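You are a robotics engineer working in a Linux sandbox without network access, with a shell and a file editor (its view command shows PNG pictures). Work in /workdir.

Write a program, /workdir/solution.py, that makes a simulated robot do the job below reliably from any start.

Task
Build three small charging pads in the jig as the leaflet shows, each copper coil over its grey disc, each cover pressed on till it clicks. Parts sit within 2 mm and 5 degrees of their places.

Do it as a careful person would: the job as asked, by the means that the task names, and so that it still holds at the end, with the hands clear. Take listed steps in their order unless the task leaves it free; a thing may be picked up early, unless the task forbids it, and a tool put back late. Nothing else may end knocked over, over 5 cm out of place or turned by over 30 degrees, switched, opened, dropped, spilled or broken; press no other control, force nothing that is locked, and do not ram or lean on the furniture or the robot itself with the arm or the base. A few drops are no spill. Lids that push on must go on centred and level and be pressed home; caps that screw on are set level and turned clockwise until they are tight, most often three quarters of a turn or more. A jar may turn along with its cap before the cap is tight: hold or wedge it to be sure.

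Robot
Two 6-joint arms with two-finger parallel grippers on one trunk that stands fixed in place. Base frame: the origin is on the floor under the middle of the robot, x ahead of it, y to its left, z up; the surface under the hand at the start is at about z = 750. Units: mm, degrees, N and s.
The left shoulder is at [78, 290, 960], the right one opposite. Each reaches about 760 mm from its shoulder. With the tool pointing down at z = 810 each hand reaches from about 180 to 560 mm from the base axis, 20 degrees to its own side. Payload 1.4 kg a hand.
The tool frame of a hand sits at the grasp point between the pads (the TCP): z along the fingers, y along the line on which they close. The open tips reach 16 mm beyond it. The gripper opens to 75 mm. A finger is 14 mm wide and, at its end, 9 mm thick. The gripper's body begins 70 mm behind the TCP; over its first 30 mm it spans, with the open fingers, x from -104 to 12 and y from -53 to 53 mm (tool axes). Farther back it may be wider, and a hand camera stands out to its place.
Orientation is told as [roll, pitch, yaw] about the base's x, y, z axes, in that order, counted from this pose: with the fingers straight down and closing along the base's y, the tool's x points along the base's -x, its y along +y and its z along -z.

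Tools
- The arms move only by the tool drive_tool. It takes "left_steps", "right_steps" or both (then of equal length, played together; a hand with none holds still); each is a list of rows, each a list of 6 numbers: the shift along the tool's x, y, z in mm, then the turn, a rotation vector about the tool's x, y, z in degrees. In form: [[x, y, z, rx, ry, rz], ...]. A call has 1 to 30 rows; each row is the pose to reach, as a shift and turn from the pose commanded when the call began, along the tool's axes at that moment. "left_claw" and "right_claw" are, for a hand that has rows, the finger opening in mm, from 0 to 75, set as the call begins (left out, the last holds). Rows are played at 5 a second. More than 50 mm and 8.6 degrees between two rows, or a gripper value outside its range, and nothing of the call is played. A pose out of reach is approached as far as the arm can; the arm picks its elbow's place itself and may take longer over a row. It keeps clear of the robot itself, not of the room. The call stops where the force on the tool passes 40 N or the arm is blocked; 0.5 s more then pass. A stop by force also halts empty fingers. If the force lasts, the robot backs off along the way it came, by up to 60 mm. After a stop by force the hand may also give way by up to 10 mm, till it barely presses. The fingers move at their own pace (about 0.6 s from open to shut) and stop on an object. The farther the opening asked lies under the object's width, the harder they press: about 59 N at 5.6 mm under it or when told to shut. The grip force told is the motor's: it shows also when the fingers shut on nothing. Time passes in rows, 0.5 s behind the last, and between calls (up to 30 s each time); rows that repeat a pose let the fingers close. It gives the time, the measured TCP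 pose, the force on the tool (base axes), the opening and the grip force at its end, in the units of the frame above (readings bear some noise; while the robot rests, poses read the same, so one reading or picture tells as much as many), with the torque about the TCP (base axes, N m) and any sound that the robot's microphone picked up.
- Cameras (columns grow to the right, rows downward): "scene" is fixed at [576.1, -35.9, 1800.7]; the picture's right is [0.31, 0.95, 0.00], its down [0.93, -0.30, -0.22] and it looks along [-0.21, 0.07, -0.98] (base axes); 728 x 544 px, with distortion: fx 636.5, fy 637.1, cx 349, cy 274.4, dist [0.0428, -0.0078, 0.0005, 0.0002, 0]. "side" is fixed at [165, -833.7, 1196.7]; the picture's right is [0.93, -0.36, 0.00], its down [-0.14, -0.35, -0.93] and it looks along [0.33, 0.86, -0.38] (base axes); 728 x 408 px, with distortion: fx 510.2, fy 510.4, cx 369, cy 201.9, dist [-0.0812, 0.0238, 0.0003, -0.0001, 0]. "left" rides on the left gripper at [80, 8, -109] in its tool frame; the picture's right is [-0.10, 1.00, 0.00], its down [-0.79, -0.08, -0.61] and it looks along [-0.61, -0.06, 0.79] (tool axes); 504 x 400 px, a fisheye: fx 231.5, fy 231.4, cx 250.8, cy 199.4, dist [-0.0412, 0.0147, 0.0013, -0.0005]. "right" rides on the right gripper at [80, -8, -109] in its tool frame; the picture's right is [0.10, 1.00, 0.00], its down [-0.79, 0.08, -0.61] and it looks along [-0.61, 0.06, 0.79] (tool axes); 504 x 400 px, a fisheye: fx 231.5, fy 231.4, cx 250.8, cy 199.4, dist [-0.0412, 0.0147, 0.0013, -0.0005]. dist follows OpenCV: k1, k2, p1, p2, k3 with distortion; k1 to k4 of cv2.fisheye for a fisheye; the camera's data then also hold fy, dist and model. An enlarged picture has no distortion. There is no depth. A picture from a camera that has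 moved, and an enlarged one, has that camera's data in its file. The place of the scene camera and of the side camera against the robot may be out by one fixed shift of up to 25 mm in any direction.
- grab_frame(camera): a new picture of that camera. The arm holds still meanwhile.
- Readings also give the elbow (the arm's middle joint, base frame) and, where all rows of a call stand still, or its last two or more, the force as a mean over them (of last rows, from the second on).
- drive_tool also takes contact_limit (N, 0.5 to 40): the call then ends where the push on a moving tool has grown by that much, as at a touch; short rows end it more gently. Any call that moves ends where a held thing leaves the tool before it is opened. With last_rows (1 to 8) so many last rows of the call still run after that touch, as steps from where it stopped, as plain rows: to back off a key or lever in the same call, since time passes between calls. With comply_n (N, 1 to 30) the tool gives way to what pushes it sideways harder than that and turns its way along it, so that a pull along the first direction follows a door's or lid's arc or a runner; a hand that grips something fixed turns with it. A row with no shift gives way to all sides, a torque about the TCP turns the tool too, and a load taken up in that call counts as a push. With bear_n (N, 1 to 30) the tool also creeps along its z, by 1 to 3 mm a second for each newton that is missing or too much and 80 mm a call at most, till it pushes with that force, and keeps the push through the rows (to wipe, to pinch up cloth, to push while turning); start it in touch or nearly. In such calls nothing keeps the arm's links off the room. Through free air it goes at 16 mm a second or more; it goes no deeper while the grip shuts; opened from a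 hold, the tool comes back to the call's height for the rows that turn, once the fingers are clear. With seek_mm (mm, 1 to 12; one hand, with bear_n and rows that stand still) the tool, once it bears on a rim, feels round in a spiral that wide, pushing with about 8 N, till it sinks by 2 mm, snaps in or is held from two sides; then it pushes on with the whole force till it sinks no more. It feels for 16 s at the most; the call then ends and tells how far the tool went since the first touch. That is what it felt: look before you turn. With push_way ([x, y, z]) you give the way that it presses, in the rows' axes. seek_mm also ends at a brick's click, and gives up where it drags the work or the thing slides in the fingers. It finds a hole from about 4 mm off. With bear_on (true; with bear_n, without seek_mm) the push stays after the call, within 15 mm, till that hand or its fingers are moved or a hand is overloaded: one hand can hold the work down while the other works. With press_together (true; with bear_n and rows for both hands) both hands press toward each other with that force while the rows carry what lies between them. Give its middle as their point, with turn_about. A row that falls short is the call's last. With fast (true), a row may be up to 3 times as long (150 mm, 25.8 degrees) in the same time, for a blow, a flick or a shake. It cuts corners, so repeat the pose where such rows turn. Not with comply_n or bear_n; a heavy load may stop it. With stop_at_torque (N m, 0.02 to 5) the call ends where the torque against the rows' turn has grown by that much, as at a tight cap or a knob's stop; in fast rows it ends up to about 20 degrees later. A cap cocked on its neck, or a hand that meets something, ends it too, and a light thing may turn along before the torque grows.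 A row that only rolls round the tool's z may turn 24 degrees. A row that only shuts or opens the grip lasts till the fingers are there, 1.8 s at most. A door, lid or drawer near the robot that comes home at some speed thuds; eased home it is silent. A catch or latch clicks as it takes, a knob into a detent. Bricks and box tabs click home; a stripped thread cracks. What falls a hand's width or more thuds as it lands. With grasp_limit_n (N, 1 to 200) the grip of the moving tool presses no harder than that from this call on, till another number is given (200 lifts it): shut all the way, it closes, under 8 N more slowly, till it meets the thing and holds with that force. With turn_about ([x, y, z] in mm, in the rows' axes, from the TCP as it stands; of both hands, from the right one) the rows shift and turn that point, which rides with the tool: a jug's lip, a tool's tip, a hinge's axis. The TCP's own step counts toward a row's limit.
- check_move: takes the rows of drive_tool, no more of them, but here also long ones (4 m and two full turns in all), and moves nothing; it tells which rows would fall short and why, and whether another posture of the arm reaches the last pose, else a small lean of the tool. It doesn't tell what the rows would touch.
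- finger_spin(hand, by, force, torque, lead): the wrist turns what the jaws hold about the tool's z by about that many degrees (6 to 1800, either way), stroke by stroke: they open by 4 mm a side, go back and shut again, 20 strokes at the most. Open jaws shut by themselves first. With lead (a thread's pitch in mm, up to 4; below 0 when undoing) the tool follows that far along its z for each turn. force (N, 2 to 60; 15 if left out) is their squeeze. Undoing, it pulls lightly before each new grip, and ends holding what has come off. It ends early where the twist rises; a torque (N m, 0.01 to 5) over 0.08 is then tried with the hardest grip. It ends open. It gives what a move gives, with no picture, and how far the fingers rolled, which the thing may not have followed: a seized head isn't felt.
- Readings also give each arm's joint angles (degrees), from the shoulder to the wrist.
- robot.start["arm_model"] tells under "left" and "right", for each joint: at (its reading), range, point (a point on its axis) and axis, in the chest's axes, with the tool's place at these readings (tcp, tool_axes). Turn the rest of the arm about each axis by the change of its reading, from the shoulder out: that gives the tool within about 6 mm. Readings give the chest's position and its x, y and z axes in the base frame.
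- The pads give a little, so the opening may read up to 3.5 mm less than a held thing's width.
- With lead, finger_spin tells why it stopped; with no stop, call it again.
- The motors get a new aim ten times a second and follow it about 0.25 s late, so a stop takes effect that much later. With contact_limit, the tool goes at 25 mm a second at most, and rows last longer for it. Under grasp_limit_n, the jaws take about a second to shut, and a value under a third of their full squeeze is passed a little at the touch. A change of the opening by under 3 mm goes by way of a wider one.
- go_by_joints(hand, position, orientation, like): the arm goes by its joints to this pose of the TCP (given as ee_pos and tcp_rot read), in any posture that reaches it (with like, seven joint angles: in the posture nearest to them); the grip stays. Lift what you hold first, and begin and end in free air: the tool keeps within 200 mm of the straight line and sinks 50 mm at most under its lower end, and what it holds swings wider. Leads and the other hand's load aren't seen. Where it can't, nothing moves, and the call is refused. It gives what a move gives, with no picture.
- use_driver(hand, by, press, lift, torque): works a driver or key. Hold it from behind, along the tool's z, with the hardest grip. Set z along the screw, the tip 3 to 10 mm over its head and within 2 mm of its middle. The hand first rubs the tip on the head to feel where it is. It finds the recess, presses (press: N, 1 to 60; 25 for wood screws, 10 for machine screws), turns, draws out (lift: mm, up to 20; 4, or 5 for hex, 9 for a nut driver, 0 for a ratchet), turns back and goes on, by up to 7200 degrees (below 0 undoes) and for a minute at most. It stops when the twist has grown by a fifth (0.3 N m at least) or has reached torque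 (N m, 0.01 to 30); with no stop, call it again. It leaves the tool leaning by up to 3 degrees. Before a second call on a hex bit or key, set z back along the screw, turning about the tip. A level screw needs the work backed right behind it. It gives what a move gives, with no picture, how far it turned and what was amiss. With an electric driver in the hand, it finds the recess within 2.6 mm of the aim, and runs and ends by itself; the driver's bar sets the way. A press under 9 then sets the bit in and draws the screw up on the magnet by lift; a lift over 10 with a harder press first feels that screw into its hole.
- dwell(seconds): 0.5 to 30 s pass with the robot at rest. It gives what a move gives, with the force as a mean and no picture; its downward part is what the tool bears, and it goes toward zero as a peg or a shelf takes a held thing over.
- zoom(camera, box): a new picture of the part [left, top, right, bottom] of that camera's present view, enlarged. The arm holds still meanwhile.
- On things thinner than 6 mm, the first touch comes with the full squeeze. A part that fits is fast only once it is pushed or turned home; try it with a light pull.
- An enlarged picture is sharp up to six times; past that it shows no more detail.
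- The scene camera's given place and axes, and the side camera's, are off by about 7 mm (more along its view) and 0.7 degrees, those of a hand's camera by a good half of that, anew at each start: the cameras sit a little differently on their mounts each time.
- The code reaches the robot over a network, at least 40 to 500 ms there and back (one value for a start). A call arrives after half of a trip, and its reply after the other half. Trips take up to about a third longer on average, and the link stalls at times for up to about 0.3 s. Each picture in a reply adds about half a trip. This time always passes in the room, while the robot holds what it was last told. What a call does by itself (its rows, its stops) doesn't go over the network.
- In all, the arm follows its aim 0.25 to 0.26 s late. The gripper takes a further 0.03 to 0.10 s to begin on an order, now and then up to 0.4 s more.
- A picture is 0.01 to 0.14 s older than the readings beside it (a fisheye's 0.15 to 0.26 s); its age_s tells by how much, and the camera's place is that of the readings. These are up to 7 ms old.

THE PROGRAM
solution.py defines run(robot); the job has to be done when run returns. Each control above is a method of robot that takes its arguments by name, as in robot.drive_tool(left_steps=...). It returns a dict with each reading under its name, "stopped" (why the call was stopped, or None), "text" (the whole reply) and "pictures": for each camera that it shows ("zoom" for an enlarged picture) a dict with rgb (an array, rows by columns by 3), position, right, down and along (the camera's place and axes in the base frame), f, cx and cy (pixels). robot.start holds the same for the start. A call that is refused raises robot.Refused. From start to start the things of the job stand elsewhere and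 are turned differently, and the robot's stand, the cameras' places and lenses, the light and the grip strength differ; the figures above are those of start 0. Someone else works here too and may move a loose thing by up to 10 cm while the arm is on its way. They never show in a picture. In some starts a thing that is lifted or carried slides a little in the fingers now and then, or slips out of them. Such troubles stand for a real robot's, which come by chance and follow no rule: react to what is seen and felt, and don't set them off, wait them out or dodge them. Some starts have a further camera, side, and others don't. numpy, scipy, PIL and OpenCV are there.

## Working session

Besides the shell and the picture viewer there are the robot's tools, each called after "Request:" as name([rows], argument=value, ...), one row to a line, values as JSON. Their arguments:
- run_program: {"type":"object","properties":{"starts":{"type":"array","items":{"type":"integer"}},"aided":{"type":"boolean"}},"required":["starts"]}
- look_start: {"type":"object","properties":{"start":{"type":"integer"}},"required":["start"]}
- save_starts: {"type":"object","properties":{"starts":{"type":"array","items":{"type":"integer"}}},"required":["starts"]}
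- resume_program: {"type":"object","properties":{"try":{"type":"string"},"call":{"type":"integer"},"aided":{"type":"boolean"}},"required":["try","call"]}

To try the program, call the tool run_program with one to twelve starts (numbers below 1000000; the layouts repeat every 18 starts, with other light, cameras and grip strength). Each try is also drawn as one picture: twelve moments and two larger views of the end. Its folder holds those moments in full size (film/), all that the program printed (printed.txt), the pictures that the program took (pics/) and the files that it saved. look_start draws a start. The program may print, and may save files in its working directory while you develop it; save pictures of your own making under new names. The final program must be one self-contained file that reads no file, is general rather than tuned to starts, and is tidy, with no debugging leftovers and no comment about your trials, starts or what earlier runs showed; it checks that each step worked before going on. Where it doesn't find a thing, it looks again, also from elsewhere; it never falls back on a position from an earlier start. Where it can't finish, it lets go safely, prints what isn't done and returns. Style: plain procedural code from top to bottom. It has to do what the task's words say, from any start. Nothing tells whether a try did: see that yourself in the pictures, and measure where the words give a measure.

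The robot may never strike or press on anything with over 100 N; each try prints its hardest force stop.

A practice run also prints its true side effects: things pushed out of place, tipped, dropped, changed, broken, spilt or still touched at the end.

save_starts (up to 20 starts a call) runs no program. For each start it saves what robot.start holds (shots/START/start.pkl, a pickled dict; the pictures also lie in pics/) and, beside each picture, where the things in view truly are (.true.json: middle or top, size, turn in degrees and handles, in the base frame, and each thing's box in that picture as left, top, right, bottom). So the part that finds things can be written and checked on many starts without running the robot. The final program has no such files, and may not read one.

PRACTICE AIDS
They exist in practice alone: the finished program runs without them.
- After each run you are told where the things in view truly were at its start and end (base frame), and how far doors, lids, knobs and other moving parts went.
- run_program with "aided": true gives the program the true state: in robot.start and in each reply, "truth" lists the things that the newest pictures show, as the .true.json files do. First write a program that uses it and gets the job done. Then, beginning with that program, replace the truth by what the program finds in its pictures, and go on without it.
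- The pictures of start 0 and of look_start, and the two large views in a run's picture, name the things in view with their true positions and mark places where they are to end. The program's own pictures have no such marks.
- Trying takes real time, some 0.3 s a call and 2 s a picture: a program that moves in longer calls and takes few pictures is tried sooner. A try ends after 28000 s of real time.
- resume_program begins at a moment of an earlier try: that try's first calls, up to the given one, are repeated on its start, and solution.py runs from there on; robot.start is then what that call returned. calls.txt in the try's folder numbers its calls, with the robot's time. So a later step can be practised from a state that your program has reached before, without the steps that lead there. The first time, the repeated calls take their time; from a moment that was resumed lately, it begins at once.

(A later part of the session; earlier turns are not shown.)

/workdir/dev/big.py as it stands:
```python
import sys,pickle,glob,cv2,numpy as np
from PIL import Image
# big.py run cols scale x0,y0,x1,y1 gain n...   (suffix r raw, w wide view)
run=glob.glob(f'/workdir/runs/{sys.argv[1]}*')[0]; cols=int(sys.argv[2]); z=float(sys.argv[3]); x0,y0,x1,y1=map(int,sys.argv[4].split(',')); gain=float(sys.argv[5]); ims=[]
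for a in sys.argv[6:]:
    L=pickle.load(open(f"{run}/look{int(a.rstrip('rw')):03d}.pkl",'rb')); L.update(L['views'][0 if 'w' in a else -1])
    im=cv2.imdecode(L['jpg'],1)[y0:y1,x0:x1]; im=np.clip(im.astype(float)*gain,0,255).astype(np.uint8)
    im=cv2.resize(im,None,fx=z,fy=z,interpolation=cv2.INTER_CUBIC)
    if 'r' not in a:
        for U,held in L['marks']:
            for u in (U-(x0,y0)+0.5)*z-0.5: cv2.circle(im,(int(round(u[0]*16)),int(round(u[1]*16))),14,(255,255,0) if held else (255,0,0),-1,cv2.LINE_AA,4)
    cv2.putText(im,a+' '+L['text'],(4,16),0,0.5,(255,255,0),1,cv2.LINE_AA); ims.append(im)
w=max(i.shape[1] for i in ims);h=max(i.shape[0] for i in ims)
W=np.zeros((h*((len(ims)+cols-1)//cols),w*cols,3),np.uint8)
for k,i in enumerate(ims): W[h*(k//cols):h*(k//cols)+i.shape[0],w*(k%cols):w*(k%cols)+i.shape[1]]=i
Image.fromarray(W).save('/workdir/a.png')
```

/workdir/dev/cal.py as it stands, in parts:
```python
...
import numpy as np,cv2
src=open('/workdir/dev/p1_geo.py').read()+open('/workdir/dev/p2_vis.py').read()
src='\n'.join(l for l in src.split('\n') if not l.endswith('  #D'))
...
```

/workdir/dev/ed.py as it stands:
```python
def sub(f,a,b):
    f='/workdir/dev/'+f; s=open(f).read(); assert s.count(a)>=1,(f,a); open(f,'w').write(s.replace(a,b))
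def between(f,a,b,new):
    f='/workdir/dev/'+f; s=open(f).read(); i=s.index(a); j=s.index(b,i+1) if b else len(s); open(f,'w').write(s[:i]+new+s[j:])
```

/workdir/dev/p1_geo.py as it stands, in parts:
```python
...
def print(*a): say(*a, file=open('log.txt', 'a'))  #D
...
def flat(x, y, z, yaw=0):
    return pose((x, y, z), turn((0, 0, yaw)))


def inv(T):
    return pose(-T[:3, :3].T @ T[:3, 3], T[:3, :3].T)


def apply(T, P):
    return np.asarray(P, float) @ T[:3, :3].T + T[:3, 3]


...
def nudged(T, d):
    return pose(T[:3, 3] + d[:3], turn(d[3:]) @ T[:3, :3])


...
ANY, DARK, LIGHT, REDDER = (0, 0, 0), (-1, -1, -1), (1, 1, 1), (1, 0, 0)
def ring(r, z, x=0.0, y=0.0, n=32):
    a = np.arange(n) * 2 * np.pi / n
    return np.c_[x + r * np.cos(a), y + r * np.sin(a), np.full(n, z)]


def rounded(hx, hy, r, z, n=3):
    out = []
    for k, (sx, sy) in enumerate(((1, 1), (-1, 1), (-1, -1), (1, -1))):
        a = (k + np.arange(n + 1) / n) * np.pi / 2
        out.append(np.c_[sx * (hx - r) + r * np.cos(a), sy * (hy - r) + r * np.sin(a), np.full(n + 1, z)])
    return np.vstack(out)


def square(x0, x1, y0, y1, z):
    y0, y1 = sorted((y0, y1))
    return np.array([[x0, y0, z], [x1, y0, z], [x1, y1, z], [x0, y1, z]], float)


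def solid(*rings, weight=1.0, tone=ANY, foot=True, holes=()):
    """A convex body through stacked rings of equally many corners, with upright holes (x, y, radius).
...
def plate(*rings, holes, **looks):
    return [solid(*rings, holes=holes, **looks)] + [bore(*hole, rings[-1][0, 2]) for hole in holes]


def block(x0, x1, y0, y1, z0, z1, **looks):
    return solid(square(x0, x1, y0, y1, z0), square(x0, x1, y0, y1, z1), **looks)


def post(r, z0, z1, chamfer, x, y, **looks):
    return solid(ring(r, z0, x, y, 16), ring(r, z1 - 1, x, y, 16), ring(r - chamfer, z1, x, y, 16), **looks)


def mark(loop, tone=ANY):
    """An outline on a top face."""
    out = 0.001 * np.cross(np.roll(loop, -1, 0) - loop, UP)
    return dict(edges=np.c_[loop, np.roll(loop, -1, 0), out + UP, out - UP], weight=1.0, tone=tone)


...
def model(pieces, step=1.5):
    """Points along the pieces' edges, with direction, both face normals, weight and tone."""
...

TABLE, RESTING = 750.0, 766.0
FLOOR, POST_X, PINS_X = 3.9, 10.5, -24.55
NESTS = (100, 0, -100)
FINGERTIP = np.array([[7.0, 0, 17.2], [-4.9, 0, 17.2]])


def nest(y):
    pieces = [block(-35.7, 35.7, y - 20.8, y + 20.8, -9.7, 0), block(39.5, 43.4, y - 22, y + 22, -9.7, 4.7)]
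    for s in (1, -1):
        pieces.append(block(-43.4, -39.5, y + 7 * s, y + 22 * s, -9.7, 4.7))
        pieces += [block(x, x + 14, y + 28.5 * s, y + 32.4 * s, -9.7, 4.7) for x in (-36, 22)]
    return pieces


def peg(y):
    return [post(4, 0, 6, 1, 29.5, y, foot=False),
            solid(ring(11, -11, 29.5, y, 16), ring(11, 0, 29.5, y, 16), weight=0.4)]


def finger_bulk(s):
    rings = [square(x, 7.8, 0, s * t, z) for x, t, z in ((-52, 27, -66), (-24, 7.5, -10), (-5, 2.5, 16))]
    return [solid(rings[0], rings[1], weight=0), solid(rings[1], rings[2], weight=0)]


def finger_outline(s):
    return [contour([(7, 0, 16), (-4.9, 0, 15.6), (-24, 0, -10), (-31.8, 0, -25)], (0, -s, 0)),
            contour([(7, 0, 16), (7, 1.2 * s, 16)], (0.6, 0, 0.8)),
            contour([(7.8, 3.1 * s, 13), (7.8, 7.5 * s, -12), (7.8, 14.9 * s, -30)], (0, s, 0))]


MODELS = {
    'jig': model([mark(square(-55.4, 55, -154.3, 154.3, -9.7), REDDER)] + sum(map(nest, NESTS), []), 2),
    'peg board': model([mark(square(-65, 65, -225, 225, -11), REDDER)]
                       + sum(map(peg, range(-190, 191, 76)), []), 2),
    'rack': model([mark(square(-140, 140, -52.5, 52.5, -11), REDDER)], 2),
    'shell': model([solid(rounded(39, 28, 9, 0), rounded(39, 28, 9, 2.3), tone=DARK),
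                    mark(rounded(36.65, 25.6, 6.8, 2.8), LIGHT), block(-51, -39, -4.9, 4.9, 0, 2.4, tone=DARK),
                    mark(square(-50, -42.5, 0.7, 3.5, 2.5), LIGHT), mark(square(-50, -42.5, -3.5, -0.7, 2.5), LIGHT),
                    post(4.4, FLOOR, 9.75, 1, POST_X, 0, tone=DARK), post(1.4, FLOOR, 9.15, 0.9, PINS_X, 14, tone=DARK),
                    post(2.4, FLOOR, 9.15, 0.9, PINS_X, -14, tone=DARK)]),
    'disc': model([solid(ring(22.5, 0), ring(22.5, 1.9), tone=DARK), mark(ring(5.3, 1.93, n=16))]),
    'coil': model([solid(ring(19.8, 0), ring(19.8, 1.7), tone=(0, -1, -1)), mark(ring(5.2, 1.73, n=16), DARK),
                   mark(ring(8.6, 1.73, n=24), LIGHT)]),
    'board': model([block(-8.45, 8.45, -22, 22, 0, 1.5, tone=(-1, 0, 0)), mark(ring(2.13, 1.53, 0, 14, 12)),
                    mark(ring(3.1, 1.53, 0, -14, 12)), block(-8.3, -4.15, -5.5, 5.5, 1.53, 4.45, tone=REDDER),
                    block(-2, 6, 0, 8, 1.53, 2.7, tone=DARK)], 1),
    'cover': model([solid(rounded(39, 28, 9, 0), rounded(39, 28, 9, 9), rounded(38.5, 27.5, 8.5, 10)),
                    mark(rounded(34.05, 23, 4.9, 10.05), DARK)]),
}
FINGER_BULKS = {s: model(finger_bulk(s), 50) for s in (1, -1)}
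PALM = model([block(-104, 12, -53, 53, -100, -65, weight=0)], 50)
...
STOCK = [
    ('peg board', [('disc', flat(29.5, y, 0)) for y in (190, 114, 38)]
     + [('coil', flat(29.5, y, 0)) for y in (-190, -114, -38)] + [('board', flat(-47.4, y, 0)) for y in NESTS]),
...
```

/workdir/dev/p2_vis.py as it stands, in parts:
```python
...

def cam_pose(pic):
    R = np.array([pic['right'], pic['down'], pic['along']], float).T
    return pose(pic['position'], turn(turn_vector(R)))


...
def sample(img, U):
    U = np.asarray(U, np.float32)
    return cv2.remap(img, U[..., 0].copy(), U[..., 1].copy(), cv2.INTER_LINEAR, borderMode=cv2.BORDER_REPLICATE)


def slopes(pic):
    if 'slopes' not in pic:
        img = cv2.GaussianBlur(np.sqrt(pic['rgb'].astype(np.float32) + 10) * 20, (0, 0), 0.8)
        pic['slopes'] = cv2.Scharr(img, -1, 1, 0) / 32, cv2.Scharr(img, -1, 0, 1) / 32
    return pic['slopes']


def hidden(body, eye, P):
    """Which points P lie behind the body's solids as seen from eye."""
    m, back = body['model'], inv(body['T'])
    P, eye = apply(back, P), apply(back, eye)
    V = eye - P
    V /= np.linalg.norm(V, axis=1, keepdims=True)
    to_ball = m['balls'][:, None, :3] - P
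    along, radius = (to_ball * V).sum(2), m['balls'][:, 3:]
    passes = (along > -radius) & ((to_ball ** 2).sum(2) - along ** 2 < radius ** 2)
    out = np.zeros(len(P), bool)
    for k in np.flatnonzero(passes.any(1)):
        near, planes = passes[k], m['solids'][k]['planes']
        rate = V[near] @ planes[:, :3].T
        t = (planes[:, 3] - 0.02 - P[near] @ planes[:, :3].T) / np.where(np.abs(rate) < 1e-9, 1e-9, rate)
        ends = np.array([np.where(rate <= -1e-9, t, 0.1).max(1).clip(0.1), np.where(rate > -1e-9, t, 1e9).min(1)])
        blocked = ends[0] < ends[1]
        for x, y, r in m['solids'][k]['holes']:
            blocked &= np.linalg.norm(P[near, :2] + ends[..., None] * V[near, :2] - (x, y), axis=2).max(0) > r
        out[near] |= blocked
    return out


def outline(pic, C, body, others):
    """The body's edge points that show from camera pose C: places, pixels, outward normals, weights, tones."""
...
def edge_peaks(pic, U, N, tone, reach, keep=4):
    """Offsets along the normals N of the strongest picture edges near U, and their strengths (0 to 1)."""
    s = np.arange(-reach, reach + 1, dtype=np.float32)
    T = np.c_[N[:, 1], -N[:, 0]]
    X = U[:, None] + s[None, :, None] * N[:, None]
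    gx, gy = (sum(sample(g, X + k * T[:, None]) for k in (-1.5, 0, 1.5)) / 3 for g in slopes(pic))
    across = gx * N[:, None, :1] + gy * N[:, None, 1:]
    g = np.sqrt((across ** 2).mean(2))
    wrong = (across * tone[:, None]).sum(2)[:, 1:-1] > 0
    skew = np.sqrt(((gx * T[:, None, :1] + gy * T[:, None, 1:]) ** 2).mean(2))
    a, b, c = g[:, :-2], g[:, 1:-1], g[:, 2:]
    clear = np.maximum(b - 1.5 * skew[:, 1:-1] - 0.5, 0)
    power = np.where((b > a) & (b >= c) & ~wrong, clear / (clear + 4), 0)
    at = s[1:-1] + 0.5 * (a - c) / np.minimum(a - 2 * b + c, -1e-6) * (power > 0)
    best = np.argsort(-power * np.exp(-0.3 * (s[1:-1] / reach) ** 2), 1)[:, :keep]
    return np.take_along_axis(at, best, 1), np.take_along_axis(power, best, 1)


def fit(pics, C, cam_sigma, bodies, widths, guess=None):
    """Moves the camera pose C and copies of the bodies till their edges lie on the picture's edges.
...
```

```bash
cd /workdir/dev; python - <<'E'
from ed import *
between('p1_geo.py','TABLE, RESTING = 750.0','def finger_bulk(s)','''TABLE, RESTING = 750.0, 766.0
FLOOR, POST_X, PINS_X, PEGS_X = 3.9, 10.45, -24.55, 30.1
NESTS = (100, 0, -100)
FINGERTIP = np.array([[7.0, 0, 17.2], [-4.9, 0, 17.2]])


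def wall(sides, chamfers):
    sides = np.array(sides, float)
    return solid(square(*sides, -9.9), square(*sides, 3.1), square(*sides + 1.35 * np.array(chamfers), 4.7))


def nest(y):
    pieces = [block(-35.6, 35.6, y - 20.7, y + 20.7, -9.9, 0), wall((39.35, 43.4, y - 22, y + 22), (1, 0, 0, 0))]
    for s in (1, -1):
        pieces.append(wall((-43.4, -39.35, y + 7 * s, y + 22 * s), (0, -1, 0, 0)))
        pieces += [wall((x, x + 14, y + 28.45 * s, y + 32.4 * s), (0, 0, s, 0)) for x in (-36, 22)]
    return pieces


def peg(y):
    return [post(4.05, 0, 6.1, 1, PEGS_X, y, foot=False),
            solid(ring(10.95, -10.4, PEGS_X, y, 16), ring(10.95, 0, PEGS_X, y, 16), weight=0.4)]


def washer(profile, hole):
    return plate(*(ring(r, z, n=48) for r, z in profile), holes=[(0, 0, hole)])


''')
between('p1_geo.py',"MODELS = {","FINGER_BULKS =",'''MODELS = {
    'jig': model([mark(square(-55.5, 55.05, -154.35, 154.35, -9.9), REDDER)] + sum(map(nest, NESTS), []), 2),
    'peg board': model([mark(square(-64.8, 64.8, -224.85, 224.85, -10.4), REDDER)]
                       + sum(map(peg, range(-190, 191, 76)), []), 2),
    'rack': model([mark(square(-140, 140, -52.6, 52.6, -10.9), REDDER)], 2),
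    'shell': model([solid(rounded(38.9, 28.05, 9, 0), rounded(38.9, 28.05, 9, 2.55), tone=DARK),
                    mark(rounded(36.5, 25.55, 6.75, 3), LIGHT), block(-50.85, -38.9, -4.95, 4.95, 0, 2.6, tone=DARK),
                    mark(square(-50.4, -42.9, 0.75, 3.1, 2.63), LIGHT), mark(square(-50.4, -42.9, -3.1, -0.75, 2.63), LIGHT),
                    post(4.35, FLOOR, 9.9, 0.95, POST_X, 0, tone=DARK), post(1.4, FLOOR, 9.35, 1, PINS_X, 14, tone=DARK),
                    post(2.4, FLOOR, 9.35, 1, PINS_X, -14, tone=DARK)]),
    'disc': model(washer([(21.74, 0), (22.38, 0.46), (22.38, 1.55), (21.74, 2.01)], 5.35)),
    'coil': model(washer([(19.62, 0), (20.03, 0.87), (19.62, 1.73)], 5.1) + [mark(ring(8.6, 1.76, n=24), LIGHT)]),
    'board': model(plate(square(-8.35, 8.35, -21.95, 21.95, 0), square(-8.35, 8.35, -21.95, 21.95, 1.4),
                         holes=[(0, 14.05, 2), (0, -14.05, 3)], tone=(-1, 0, 0))
                   + [block(-8.1, -3.9, -5.5, 5.5, 1.43, 4.3, tone=REDDER), block(-2, 6, 0, 8, 1.43, 2.8, tone=DARK)], 1),
    'cover': model([solid(rounded(39.1, 27.9, 8.8, 0), rounded(39.1, 27.9, 8.8, 8.4), rounded(38.85, 27.65, 8.55, 9.8)),
                    mark(rounded(34.05, 23, 4.85, 9.83), DARK)]),
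}
''')
sub('p1_geo.py',"flat(29.5, y, 0)","flat(PEGS_X, y, 0)")
sub('p1_geo.py',", tone=(-1, 0, 0))\n",")\n")
E
cat > t_grip.py <<'E'
# refit stored looks with the present models: held part in camera frame (loose) and offset to nearest shell
import sys,glob,pickle
import numpy as np,cv2
src=open('/workdir/dev/p1_geo.py').read()+open('/workdir/dev/p2_vis.py').read()
exec('\n'.join(l for l in src.split('\n') if not l.endswith('  #D')))
np.set_printoptions(precision=2,suppress=True,linewidth=200)
def load(f):
    L=pickle.load(open(f,'rb'))
    pics=[dict(v['pic'],rgb=cv2.imdecode(v['jpg'],1)) for v in L['views']]
    rest=[FINGER_BULKS[1],FINGER_BULKS[-1],PALM]
    B=[dict(b,kind=b['model'],model=MODELS[b['model']] if b['model'] else rest.pop(0)) for b in L['bodies']]
    for b in B:
        s=np.array(b['sigma'],float)
        b['sigma']=np.array([3,3,3,5,5,5.]) if b['kind'] and b.get('held') else np.where(s>0,np.maximum(s,[.5,.5,.5,1,1,.5]),0)
    return pics,L['C'],B
if __name__=='__main__':
  run=glob.glob(f'/workdir/runs/{sys.argv[1]}*')[0]
  for n in range(int(sys.argv[2]),int(sys.argv[3])+1):
    pics,C,B0=load(f'{run}/look{n:03d}.pkl')
    if len(pics)<2: continue
    C1,B=fit(pics,C,np.array([10,10,10,3,3,3.]),B0,(3,2,1.5,1,1))
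    h=B[-1]
    if not h['kind']: continue
    T=inv(C1)@h['T']; T0=inv(C)@B0[-1]['T']
    sh=min([b for b in B[:-1] if b['kind']=='shell'],key=lambda b:np.linalg.norm(b['T'][:2,3]-h['T'][:2,3]),default=None)
    x,z=dict(disc=(POST_X,FLOOR),coil=(POST_X,FLOOR+1.9),board=(PINS_X,FLOOR),cover=(0,2.3),shell=(0,0))[h['kind']]
    print(n,h['kind'],'%.2f'%h['match'],'cam',T[:3,3],'d %.2f old %.2f'%(np.linalg.norm(T[:3,3]),np.linalg.norm(T0[:3,3])),'n',np.degrees(T[:2,2]),'off',apply(inv(sh['T']),h['T'][:3,3])-(x,0,z) if sh else '')
E
python t_grip.py 018_start0 52 90 | sed -E 's/ +/ /g'; python t_grip.py 018_start0 98 136 | sed -E 's/ +/ /g'
```

```text
53 disc 0.49 cam [ -1.48 -15.34 144.29] d 145.11 old 145.78 n [ 1.31 43.16] off [158.31 85.08 16.7 ]
55 disc 0.47 cam [ -1.52 -15.25 143.36] d 144.17 old 144.89 n [ 1.25 43.54] off [ 0.35 0.79 16.12]
56 disc 0.53 cam [ -1.53 -15.15 142.85] d 143.66 old 145.11 n [ 1.57 43.62] off [-0.43 0.39 9.32]
57 disc 0.51 cam [ -1.5 -15.25 143.7 ] d 144.51 old 145.07 n [ 1.47 43.38] off [-0.1 -0.18 2.96]
67 disc 0.50 cam [ -1.56 -15.6 144.6 ] d 145.45 old 146.02 n [ 2.19 42.26] off [161.11 9.4 19.95]
69 disc 0.45 cam [ -1.57 -15.46 143.5 ] d 144.34 old 145.32 n [ 2. 42.67] off [ 0.13 -0.71 18.3 ]
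70 disc 0.49 cam [ -1.61 -15.37 142.93] d 143.76 old 145.63 n [ 2.58 42.78] off [-0.62 -0.21 10.93]
71 disc 0.53 cam [ -1.66 -15.4 143.23] d 144.06 old 145.50 n [ 2.73 42.88] off [ 1.69 -2.31 6.87]
72 disc 0.51 cam [ -1.6 -15.39 143.01] d 143.84 old 145.49 n [ 2.52 43.08] off [ 0.37 -1.06 10.39]
73 disc 0.51 cam [ -1.62 -15.41 143.15] d 143.99 old 145.55 n [ 2.78 43.01] off [-1.61 0.97 10.31]
74 disc 0.52 cam [ -1.62 -15.4 143.13] d 143.96 old 145.51 n [ 2.68 43.01] off [-1.28 0.64 10.35]
75 disc 0.50 cam [ -1.62 -15.35 142.76] d 143.60 old 145.58 n [ 2.68 43.12] off [-0.41 -0.39 10.68]
76 disc 0.54 cam [ -1.64 -15.41 143.17] d 144.00 old 145.49 n [ 2.66 43.25] off [ 0.96 -1.5 6.84]
77 disc 0.54 cam [ -1.52 -15.31 142.52] d 143.35 old 145.40 n [ 3.99 49.95] off [ 0.61 -1.07 6.24]
84 disc 0.51 cam [ -1.67 -16.64 143.97] d 144.94 old 145.62 n [ 2.34 48.6 ] off [161.55 33.76 20.28]
86 disc 0.43 cam [ -1.67 -16.62 143.82] d 144.79 old 145.21 n [ 2.37 48.62] off [ 0.5 -0.66 18.03]
87 disc 0.49 cam [ -1.69 -16.54 143. ] d 143.96 old 144.74 n [ 2.53 48.81] off [-0.38 -0.29 8.45]
88 disc 0.51 cam [ -1.67 -16.45 142.3 ] d 143.26 old 144.76 n [ 2.54 48.95] off [-1.51 1.25 12.15]
89 disc 0.51 cam [ -1.71 -16.44 142.51] d 143.46 old 144.81 n [ 2.65 48.82] off [-0.94 0.38 10.46]
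90 disc 0.52 cam [ -1.62 -16.51 143.11] d 144.07 old 144.60 n [ 2.4 48.74] off [-0.28 -0.22 3. ]
98 coil 0.44 cam [ -0.38 -19.14 143.08] d 144.35 old 143.22 n [-1.37 43.82] off [158.71 -93.3 9.2 ]
100 coil 0.57 cam [ -0.52 -19.5 141.93] d 143.27 old 143.35 n [-1.91 42.24] off [-1.21 -0.04 12.2 ]
101 coil 0.57 cam [ -0.56 -19.44 141.69] d 143.02 old 143.73 n [-1.44 42.3 ] off [ 0.23 -0.05 8.4 ]
102 coil 0.56 cam [ -0.55 -19.46 141.71] d 143.04 old 143.56 n [-1.49 42.35] off [ 0.23 -0.17 8.21]
103 coil 0.57 cam [ -0.56 -19.45 141.7 ] d 143.03 old 143.74 n [-1.42 42.32] off [ 0.19 -0.07 8.19]
104 coil 0.57 cam [ -0.57 -19.44 141.71] d 143.03 old 143.42 n [-1.38 42.3 ] off [ 0.2 -0.02 8.17]
105 coil 0.58 cam [ -0.54 -19.44 141.9 ] d 143.23 old 143.79 n [-1.4 42.19] off [1.24 0.6 3.21]
106 coil 0.54 cam [ -0.48 -19.48 142.01] d 143.34 old 143.59 n [-1.75 41.86] off [-0.13 -0.33 0.24]
112 coil 0.42 cam [ -1.05 -17.66 143.71] d 144.80 old 143.21 n [-3.55 42.55] off [161.76 -17.92 15.21]
114 coil 0.57 cam [ -0.65 -17.68 141.79] d 142.89 old 143.71 n [-0.85 42.19] off [ 0.86 0.71 14.79]
115 coil 0.57 cam [ -0.67 -17.68 141.63] d 142.73 old 143.42 n [-0.69 42.38] off [-0.04 0.08 8.3 ]
116 coil 0.57 cam [ -0.66 -17.69 141.66] d 142.76 old 143.54 n [-0.8 42.38] off [0.07 0.04 8.38]
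117 coil 0.58 cam [ -0.66 -17.69 141.64] d 142.74 old 143.79 n [-0.78 42.38] off [0.14 0.16 8.5 ]
118 coil 0.59 cam [ -0.72 -17.61 141.62] d 142.72 old 143.66 n [-0.12 42.34] off [-0.77 -0.13 2.26]
124 coil 0.48 cam [ -0.85 -16.69 144.18] d 145.15 old 143.48 n [-0.43 45.48] off [162.24 -41.8 13.34]
126 coil 0.56 cam [ -0.86 -16.67 144.04] d 145.00 old 142.99 n [-0.29 45.36] off [ 0.44 -0.55 10.2 ]
127 coil 0.57 cam [ -0.85 -16.7 144. ] d 144.97 old 143.05 n [-0.34 45.48] off [ 0.67 -0.42 5.33]
128 coil 0.56 cam [ -0.85 -16.7 144.19] d 145.16 old 143.04 n [-0.29 45.37] off [2.88 0.59 5.52]
129 coil 0.56 cam [ -0.85 -16.7 144.18] d 145.15 old 143.01 n [-0.32 45.37] off [2.93 0.67 5.64]
130 coil 0.57 cam [ -0.86 -16.7 144.13] d 145.10 old 143.06 n [-0.28 45.39] off [2.04 0.42 5.63]
131 coil 0.56 cam [ -0.85 -16.7 144.12] d 145.08 old 143.05 n [-0.32 45.4 ] off [2.07 0.26 5.72]
132 coil 0.57 cam [ -0.85 -16.69 144.08] d 145.04 old 143.11 n [-0.32 45.41] off [2.07 0.38 5.82]
133 coil 0.56 cam [ -0.85 -16.71 144.23] d 145.19 old 143.01 n [-0.35 45.37] off [1.51 1.46 5.8 ]
134 coil 0.56 cam [ -0.84 -16.71 144.22] d 145.19 old 143.05 n [-0.36 45.37] off [1.6 1.47 5.87]
135 coil 0.56 cam [ -0.84 -16.71 144.2 ] d 145.16 old 143.06 n [-0.32 45.47] off [2.9 1.1 3.63]
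136 coil 0.43 cam [ -0.57 -16.28 141.12] d 142.06 old 142.36 n [ 0.61 49.15] off [1.12 1.15 4.79]
```

```bash
cd /workdir/dev; python - <<'E'
from ed import *
between('p2_vis.py','def slopes(pic):','def hidden(','''def slopes(pic):
    """The picture's slopes to the right and down, and a gain that evens out dark and bright places."""
    if 'slopes' not in pic:
        img = cv2.GaussianBlur((pic['rgb'].astype(np.float32) + 10) ** GAMMA, (0, 0), 0.8)
        pic['slopes'] = cv2.Scharr(img, -1, 1, 0) / 32, cv2.Scharr(img, -1, 0, 1) / 32, 10 / GAMMA * img ** (0.5 / GAMMA - 1)
    return pic['slopes']


''')
sub('p2_vis.py','''    gx, gy = (sum(sample(g, X + k * T[:, None]) for k in (-1.5, 0, 1.5)) / 3 for g in slopes(pic))
''','''    gx, gy = (sum(sample(g, X + k * T[:, None]) for k in (-1.5, 0, 1.5)) / 3 for g in slopes(pic)[:2])
''')
sub('p2_vis.py','''    clear = np.maximum(b - 1.5 * skew[:, 1:-1] - 0.5, 0)
''','''    clear = np.maximum((b - 1.5 * skew[:, 1:-1]) * sample(slopes(pic)[2], X[:, 1:-1]).mean(2) - 0.5, 0)
''')
sub('p2_vis.py','''for g in slopes(pic))
        size''','''for g in slopes(pic)[:2] * slopes(pic)[2][None])
        size''')
sub('p2_vis.py','def cam_pose(pic):','GAMMA = 1.0\n\n\ndef cam_pose(pic):')
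E
cat > t_held.py <<'E'
import t_grip as t, sys, glob, pickle, numpy as np, re
from t_grip import *
def one(a):
    f,gam=a; t.GAMMA=gam
    pics,C,B=load(f); h=B[-1]
    if not h['kind'] or len(pics)<2: return None
    ray=h['T'][:3,3]-C[:3,3]; ray/=np.linalg.norm(ray); out=[]
    for s in (-2,0,2):
        _,R=fit(pics[1:],C,np.zeros(6),B[-4:-1]+[dict(h,T=nudged(h['T'],np.r_[s*ray,0,0,0]))],(3,2,1.5,1,1))
        out.append((R[-1]['match'],np.linalg.norm(R[-1]['T'][:3,3]-C[:3,3])))
    return h['kind'],max(out),np.ptp([o[1] for o in out])
if __name__=='__main__':
  from multiprocessing import Pool
  with Pool(2) as pool:
    for gam in map(float,sys.argv[1:]):
      S={}
      for run in sorted(glob.glob('/workdir/runs/018*')):
        F=sorted(glob.glob(run+'/look*.pkl'))[8:]; out=pool.map(one,[(f,gam) for f in F],chunksize=8); cur=[]
        for o in out+[None]:
            if o: cur.append(o)
            elif len(cur)>1:
                d=np.array([c[1][1] for c in cur]); S.setdefault(cur[0][0],[]).append((d[0]-np.median(d[1:]),np.median(np.abs(d[1:]-np.median(d[1:]))),np.mean([c[1][0] for c in cur]),np.mean([c[2] for c in cur]))); cur=[]
      for k,v in S.items(): v=np.array(v); print(gam,k,'first-rest',v[:,0],'mad %.2f match %.2f spread %.2f'%tuple(v[:,1:].mean(0)))
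E
export OMP_NUM_THREADS=1 OPENBLAS_NUM_THREADS=1; time python t_held.py 0.5 1 2
```

```text
0.5 shell first-rest [0.05 0.05 0.01 0.09 0.03 0.06 0.04 0.01] mad 0.04 match 0.58 spread 0.01
0.5 disc first-rest [0.85 1.45 1.09 1.17 1.9  1.66] mad 0.17 match 0.50 spread 0.46
0.5 coil first-rest [8.71 8.68 0.   7.85 8.54 7.98] mad 0.10 match 0.55 spread 1.45
0.5 board first-rest [-0.24 -0.17 -0.73 -0.35 -0.04 -0.21] mad 0.10 match 0.60 spread 0.20
0.5 cover first-rest [-0.03 -0.01 -0.   -0.03 -0.09 -0.19] mad 0.02 match 0.69 spread 0.01
1.0 shell first-rest [ 0.03  0.05  0.02  0.07  0.03  0.06  0.05 -0.01] mad 0.04 match 0.58 spread 0.01
1.0 disc first-rest [1.05 1.46 1.27 1.18 1.95 1.47] mad 0.21 match 0.50 spread 0.47
1.0 coil first-rest [ 0.28  8.68 -0.07  7.95  8.59  7.98] mad 0.12 match 0.56 spread 1.19
1.0 board first-rest [-0.02 -0.27 -0.65 -0.22 -0.02 -0.32] mad 0.08 match 0.60 spread 0.20
1.0 cover first-rest [-0.05 -0.03 -0.03 -0.02 -0.09 -0.21] mad 0.01 match 0.68 spread 0.01
2.0 shell first-rest [ 0.03  0.02  0.01  0.04  0.    0.04  0.04 -0.02] mad 0.03 match 0.57 spread 0.01
2.0 disc first-rest [0.77 1.65 1.43 1.   1.75 1.79] mad 0.27 match 0.49 spread 0.59
2.0 coil first-rest [ 7.93  8.9  -0.63  7.88  1.33  7.95] mad 0.21 match 0.59 spread 2.57
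2.0 board first-rest [ 0.26 -0.2  -0.54 -0.63 -0.3  -0.62] mad 0.11 match 0.59 spread 0.26
2.0 cover first-rest [-0.06 -0.09 -0.07 -0.02 -0.1  -0.27] mad 0.01 match 0.67 spread 0.01
real	0m51.328s
user	1m34.826s
sys	0m4.806s
```

```bash
cd /workdir/dev; cat > t_show.py <<'E'
import t_grip as t, sys
from t_grip import *
from PIL import Image
run=glob.glob(f'/workdir/runs/{sys.argv[1]}*')[0]; ims=[]; z=3.; x0,y0,x1,y1=125,120,375,320
for n in sys.argv[2:]:
    pics,C,B=load(f'{run}/look{int(n):03d}.pkl'); _,R=fit(pics[1:],C,np.zeros(6),B[-4:],(3,2,1.5,1,1)); pic=pics[1]
    im=cv2.resize((255*(pic['rgb'][y0:y1,x0:x1]/255.)**.6).astype(np.uint8),None,fx=z,fy=z,interpolation=cv2.INTER_CUBIC)
    for u in (outline(pic,C,R[-1],R)[1]-(x0,y0)+.5)*z-.5: cv2.circle(im,(int(u[0]*16),int(u[1]*16)),16,(0,255,0),-1,cv2.LINE_AA,4)
    cv2.putText(im,'%s %.2f d%.2f'%(n,R[-1]['match'],np.linalg.norm(R[-1]['T'][:3,3]-C[:3,3])),(4,16),0,.5,(255,255,0),1); ims.append(im)
Image.fromarray(np.vstack([np.hstack(ims[i:i+2]) for i in range(0,len(ims),2)])).save('/workdir/a.png')
E
python t_show.py 018_start0 98 101 67 70
```

```text
(no output)
```

View /workdir/a.png

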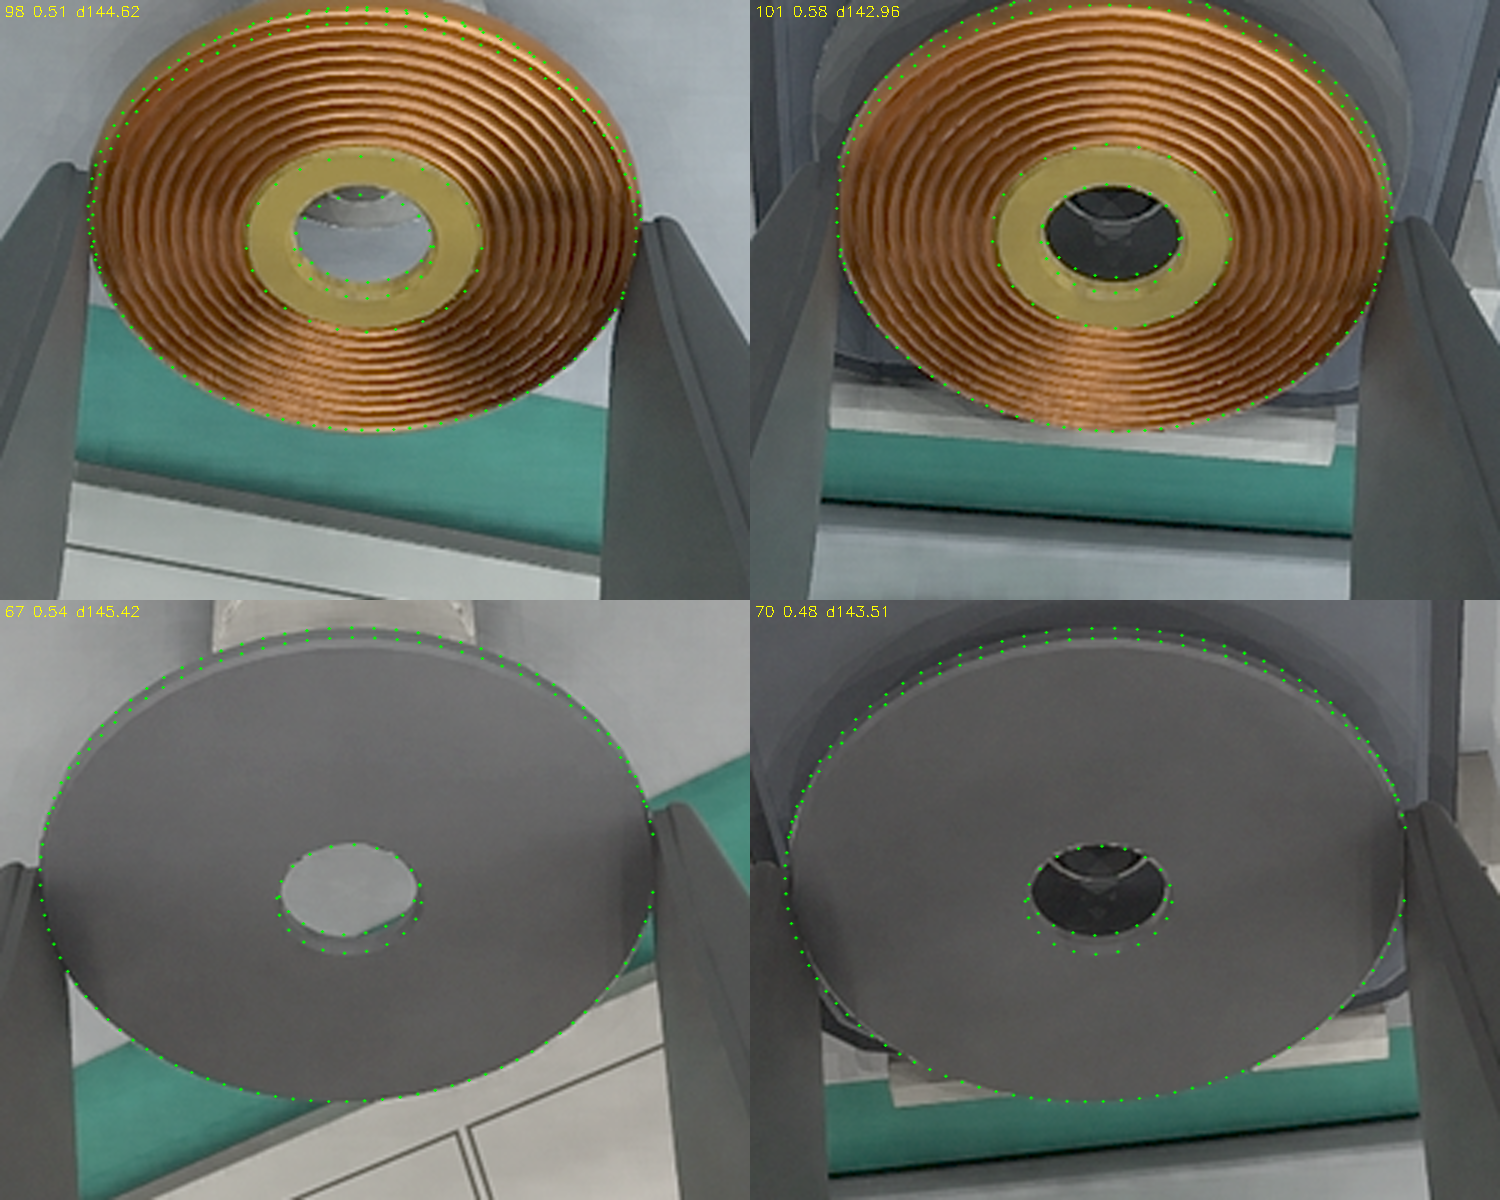

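```bash
cd /workdir/dev; python - <<'E'
from ed import *
between('p2_vis.py','def slopes(pic):','def hidden(','''def without_windings(img):
    """The picture with its copper evened out, so that no winding passes for a coil's rim."""
    copper = np.float32(img[..., 0] - img[..., 1] > 0.2 * img[..., 0] + 4)
    copper = cv2.erode(cv2.dilate(copper, np.ones((5, 5))), np.ones((7, 7)))
    even = cv2.GaussianBlur(img * copper[..., None], (0, 0), 3) / (cv2.GaussianBlur(copper, (0, 0), 3)[..., None] + 1e-6)
    return np.where(copper[..., None], even, img)


def slopes(pic):
    if 'slopes' not in pic:
        img = cv2.GaussianBlur(np.sqrt(without_windings(pic['rgb'].astype(np.float32)) + 10) * 20, (0, 0), 0.8)
        pic['slopes'] = cv2.Scharr(img, -1, 1, 0) / 32, cv2.Scharr(img, -1, 0, 1) / 32
    return pic['slopes']


''')
sub('p2_vis.py','''for g in slopes(pic)[:2])
''','''for g in slopes(pic))
''')
sub('p2_vis.py','''    clear = np.maximum((b - 1.5 * skew[:, 1:-1]) * sample(slopes(pic)[2], X[:, 1:-1]).mean(2) - 0.5, 0)
''','''    clear = np.maximum(b - 1.5 * skew[:, 1:-1] - 0.5, 0)
''')
sub('p2_vis.py','''for g in slopes(pic)[:2] * slopes(pic)[2][None])
        size''','''for g in slopes(pic))
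        size''')
sub('p2_vis.py','GAMMA = 1.0\n\n\n','')
sub('p1_geo.py','[(21.74, 0), (22.38, 0.46), (22.38, 1.55), (21.74, 2.01)]','[(21.93, 0), (22.57, 0.46), (22.57, 1.55), (21.93, 2.01)]')
E
sed -i "s/(255\*(pic\['rgb'\]\[/(255*(without_windings(np.float32(pic['rgb']))[/" t_show.py
export OMP_NUM_THREADS=1 OPENBLAS_NUM_THREADS=1; python t_held.py 0.5;  python t_show.py 018_start0 98 101 124 136
```

```text
0.5 shell first-rest [0.05 0.05 0.01 0.09 0.03 0.06 0.04 0.01] mad 0.04 match 0.58 spread 0.01
0.5 disc first-rest [0.98 1.57 1.36 1.32 2.1  1.56] mad 0.22 match 0.50 spread 0.47
0.5 coil first-rest [0.57 0.63 0.12 0.36 0.29 0.1 ] mad 0.09 match 0.50 spread 0.22
0.5 board first-rest [-0.24 -0.28 -0.73 -0.35 -0.04 -0.21] mad 0.09 match 0.60 spread 0.20
0.5 cover first-rest [-0.03 -0.01 -0.   -0.03 -0.09 -0.19] mad 0.02 match 0.69 spread 0.01
```

View /workdir/a.png

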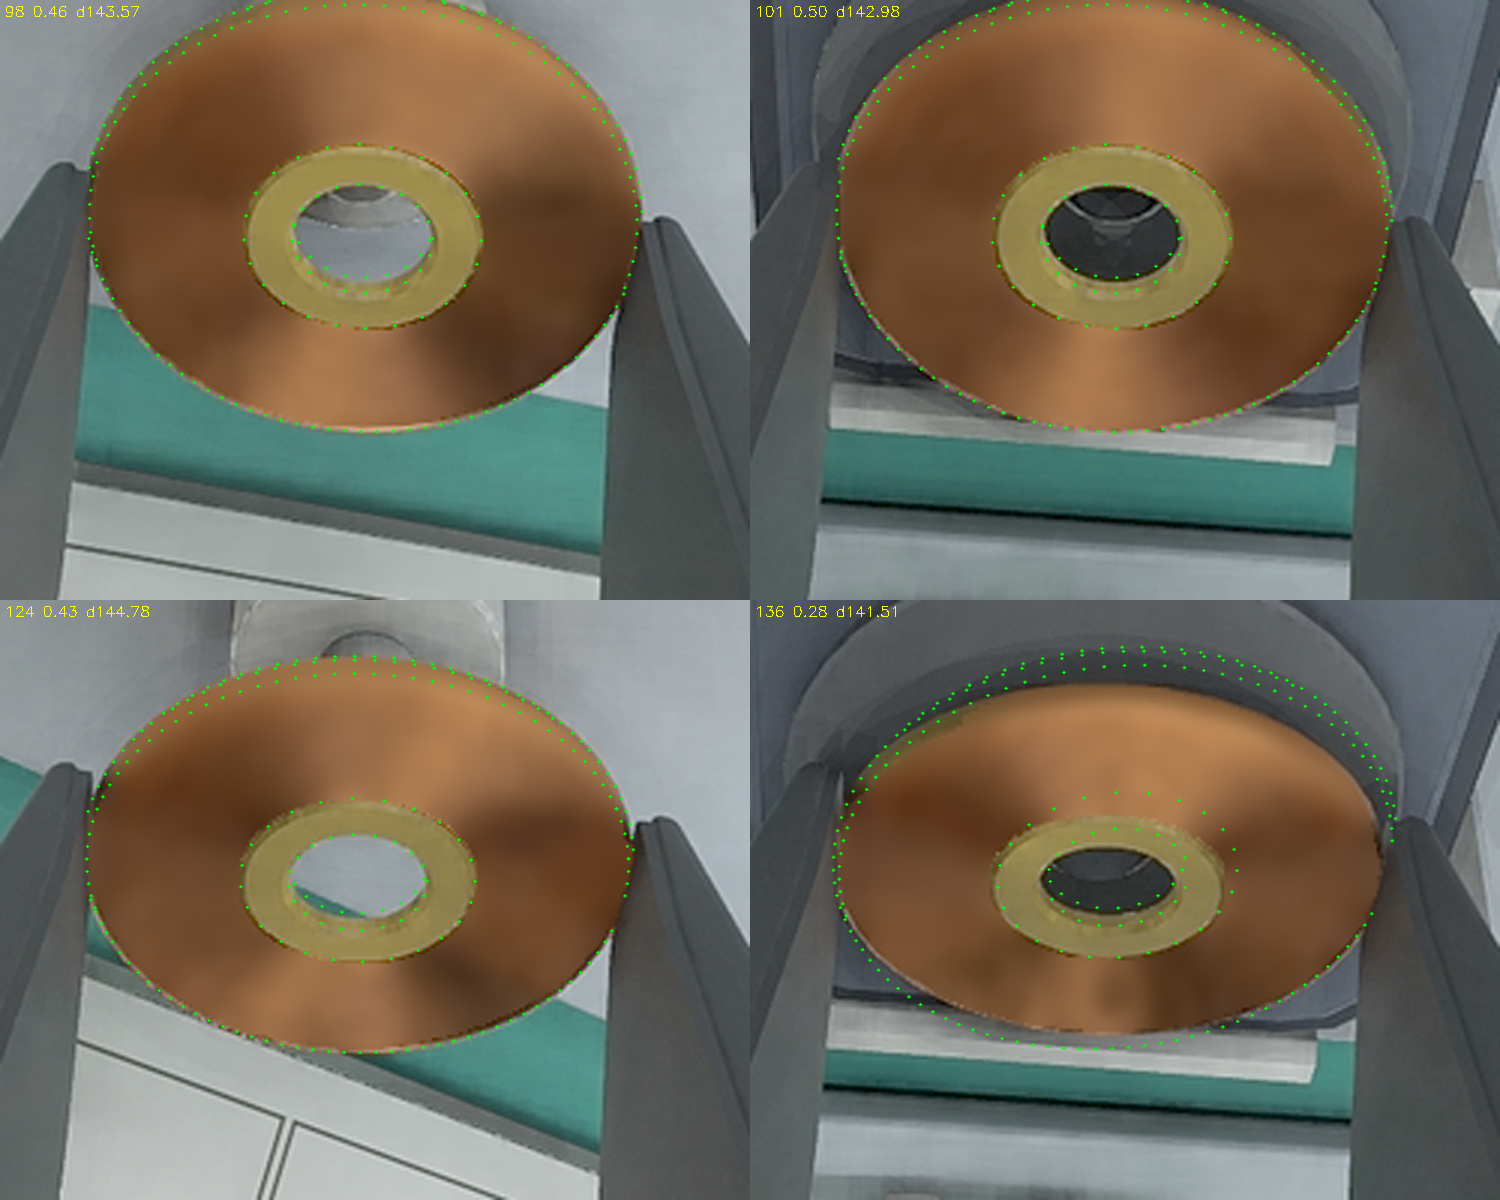

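```bash
cd /workdir; grep -A22 "look 69 " runs/018_start0/log.txt | sed -E 's/ +/ /g; s/\[ /[/g; s/ \]/]/g; s/(look [0-9]+).*/\1/' | cut -c1-150; cat dev/an5.py
```

```text
 look 69
 servo [0.35 -0.76 -8.37 0.09 0.07 0.12]
 move 337.8s dq [0. 1.12 0. -0.59 0. 0.] miss [0.06 -0.21 0.18 -0.07 0.01 -0.] [-0.38 -0.19 0.85]
 look 70
 servo [-0.03 -0.19 -0.26 0.29 -1.21 0.1]
 move 341.8s dq [0. 0.98 0. -0.66 0. 0.] miss [-0. -0.37 -0.06 -0.31 -0. 0.06] [2. -1.9 2.82]
 look 71
 down 0.5 [2.04 -2.35 5.46 -0.21 -1.17 -0.14] lowest 2.50 [-3.9 3.5 3.]
 servo [2. -2.37 3.47 -0.22 -1.17 0.14]
 move 345.9s dq [0. -0.46 0. 1.02 0. 0.] miss [0.03 -0.09 0.06 -0.39 -0. -0.06] [1. -1.17 0.35]
 look 72
 servo [0.83 -1.1 0.12 -0.07 -0.88 0.03]
 move 349.6s dq [0. 0. 0. 0.3 0. 0.] miss [-0.07 0.07 -0.12 0.37 -0.06 -0.01] [-0.55 1.01 0.03]
 look 73
 servo [-1.22 0.96 0.19 0.25 -0.39 0.07]
 move 353.6s dq [0. 0. 0. -0.34 0. 0.] miss [-0.01 -0.01 0.01 0.28 0.08 0.08] [-0.65 0.99 0.09]
 look 74
 servo [-0.9 0.61 0.12 0.19 -0.51 0.13]
 move 357.5s dq [0. 0. 0. -0.23 0. 0.] miss [-0. 0.08 -0.1 -0.04 -0.01 -0.03] [0.38 -0.32 -0.24]
 look 75
 servo [0.26 -0.41 0.13 0.22 -0.77 0.02]
 move 361.2s dq [0. 0.92 0. -0.54 0. 0.] miss [0.02 -0.35 -0.08 -0.08 0.01 0.11] [1.25 -1.43 2.81]
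 look 76
import pickle,sys,glob,numpy as np
np.set_printoptions(precision=2,suppress=True,linewidth=200)
def load(run,name='follows'):
    f=open(glob.glob(f'/workdir/runs/{run}*/{name}.pkl')[0],'rb'); M=[]
    while True:
        try: M.append(pickle.load(f))
        except EOFError: return M
if __name__=='__main__':
  for arm in ('left','right'):
    M=[m for m in load(sys.argv[1]) if m['name']==arm]
    prev=np.zeros(6); rows=[]
    for m in M:
        if not m['push']:
            for k in np.flatnonzero(m['sense']): rows.append((k,m['sense'][k],abs(m['goal'][k]-m['start'][k]),prev[k]*m['sense'][k],m['sense'][k]*(m['aim'][k]-m['q'][k]),m['sense'][k]*(m['q'][k]-m['goal'][k]),m['n'],m['q'][1],m['q'][2],abs(m['last'][k])))
        prev=np.where(m['sense'],m['sense'],prev)
    R=np.array(rows); print(arm,len(M))
    for k in range(6):
      for s in (1,-1):
        out=''
        for lo,hi in ((0,.25),(.25,.6),(.6,2),(2,8),(8,200)):
            r=R[(R[:,0]==k)&(R[:,1]==s)&(R[:,2]>=lo)&(R[:,2]<hi)]
            out+=' | %2d lag %.2f±%.2f over %+.2f±%.2f'%(len(r),r[:,4].mean(),r[:,4].std(),r[:,5].mean(),r[:,5].std()) if len(r)>1 else ' | '+' '*32
        print('J%d%+d'%(k+1,s),out)
```

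```bash
cd /workdir
cat dev/t_plan.py; python - <<'E'
import pickle,numpy as np
s=pickle.load(open('/workdir/shots/0/start.pkl','rb')); print(s['arm_model']['right']['range']); print(np.round(s['arm_model']['right']['point']))
E
```

```text
import sys,json,glob
sys.path.insert(0,'..')
from solution import *
def world(k):
    S=pickle.load(open(f'../shots/{k}/start.pkl','rb')); tr={}
    for f in glob.glob(f'../shots/{k}/pics/*.true.json'):
        J=json.load(open(f)); J=J if isinstance(J,list) else J.get('things',J)
        for t in J: tr[(t['name'],tuple(t['centre']))]=t
    bodies=[]
    for (n,c),t in sorted(tr.items()):
        kind={'bottom shell':'shell','circuit board':'board','copper coil':'coil','ferrite disc':'disc','top cover':'cover'}.get(n)
        if kind:
            T=flat(c[0],c[1],766,t['turn']+90 if 'turn' in t else [v for kk,v in t.items() if 'turn' in kk or 'yaw' in kk][0]+90)
            if kind=='shell': T=T@flat(6,0,0)
            bodies.append(dict(kind=kind,T=T,model=MODELS[kind]))
    P=[b['T'] for b in bodies if b['kind']=='board']; jig=dict(kind='jig',T=flat(*np.mean([T[:3,3] for T in P],0)-[108,0,0],0))
    cell=dict(arms=[make_arm(S,n) for n in('left','right')],bodies=bodies,jig=jig,pads=[dict(shell=dict(T=jig['T']@flat(0,y,0))) for y in NESTS])
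    return cell
if __name__=='__main__':
  for k in map(int,sys.argv[1:]):
    cell=world(k); t=time.time(); s=''
    for kind in ('shell','disc','coil','board','cover'):
        parts=[b for b in cell['bodies'] if b['kind']==kind]
        s+=' | '+kind+' '+' '.join(','.join((w['arm']['name'][0]+str(w['pitch'])+'p'*(w['hold']['cost']>0)) if w else '-' for w in [plan(cell,p,seat_of(cell,kind,n)) for n in range(3)]) for p in parts)
    print(k,s,'%.1f'%(time.time()-t))
[[-148.0, 173.0], [-88.0, 118.0], [0.0, 0.0], [2.0, 175.0], [-88.0, 88.0], [2.0, 178.0], [-118.0, 118.0]]
[[  60. -300.  -41.]
 [  77. -290.    0.]
 [  77. -290.    0.]
 [ 141. -250.  253.]
 [ 355. -118.  250.]
 [ 389.  -97.  176.]
 [ 355. -117.  141.]]
```

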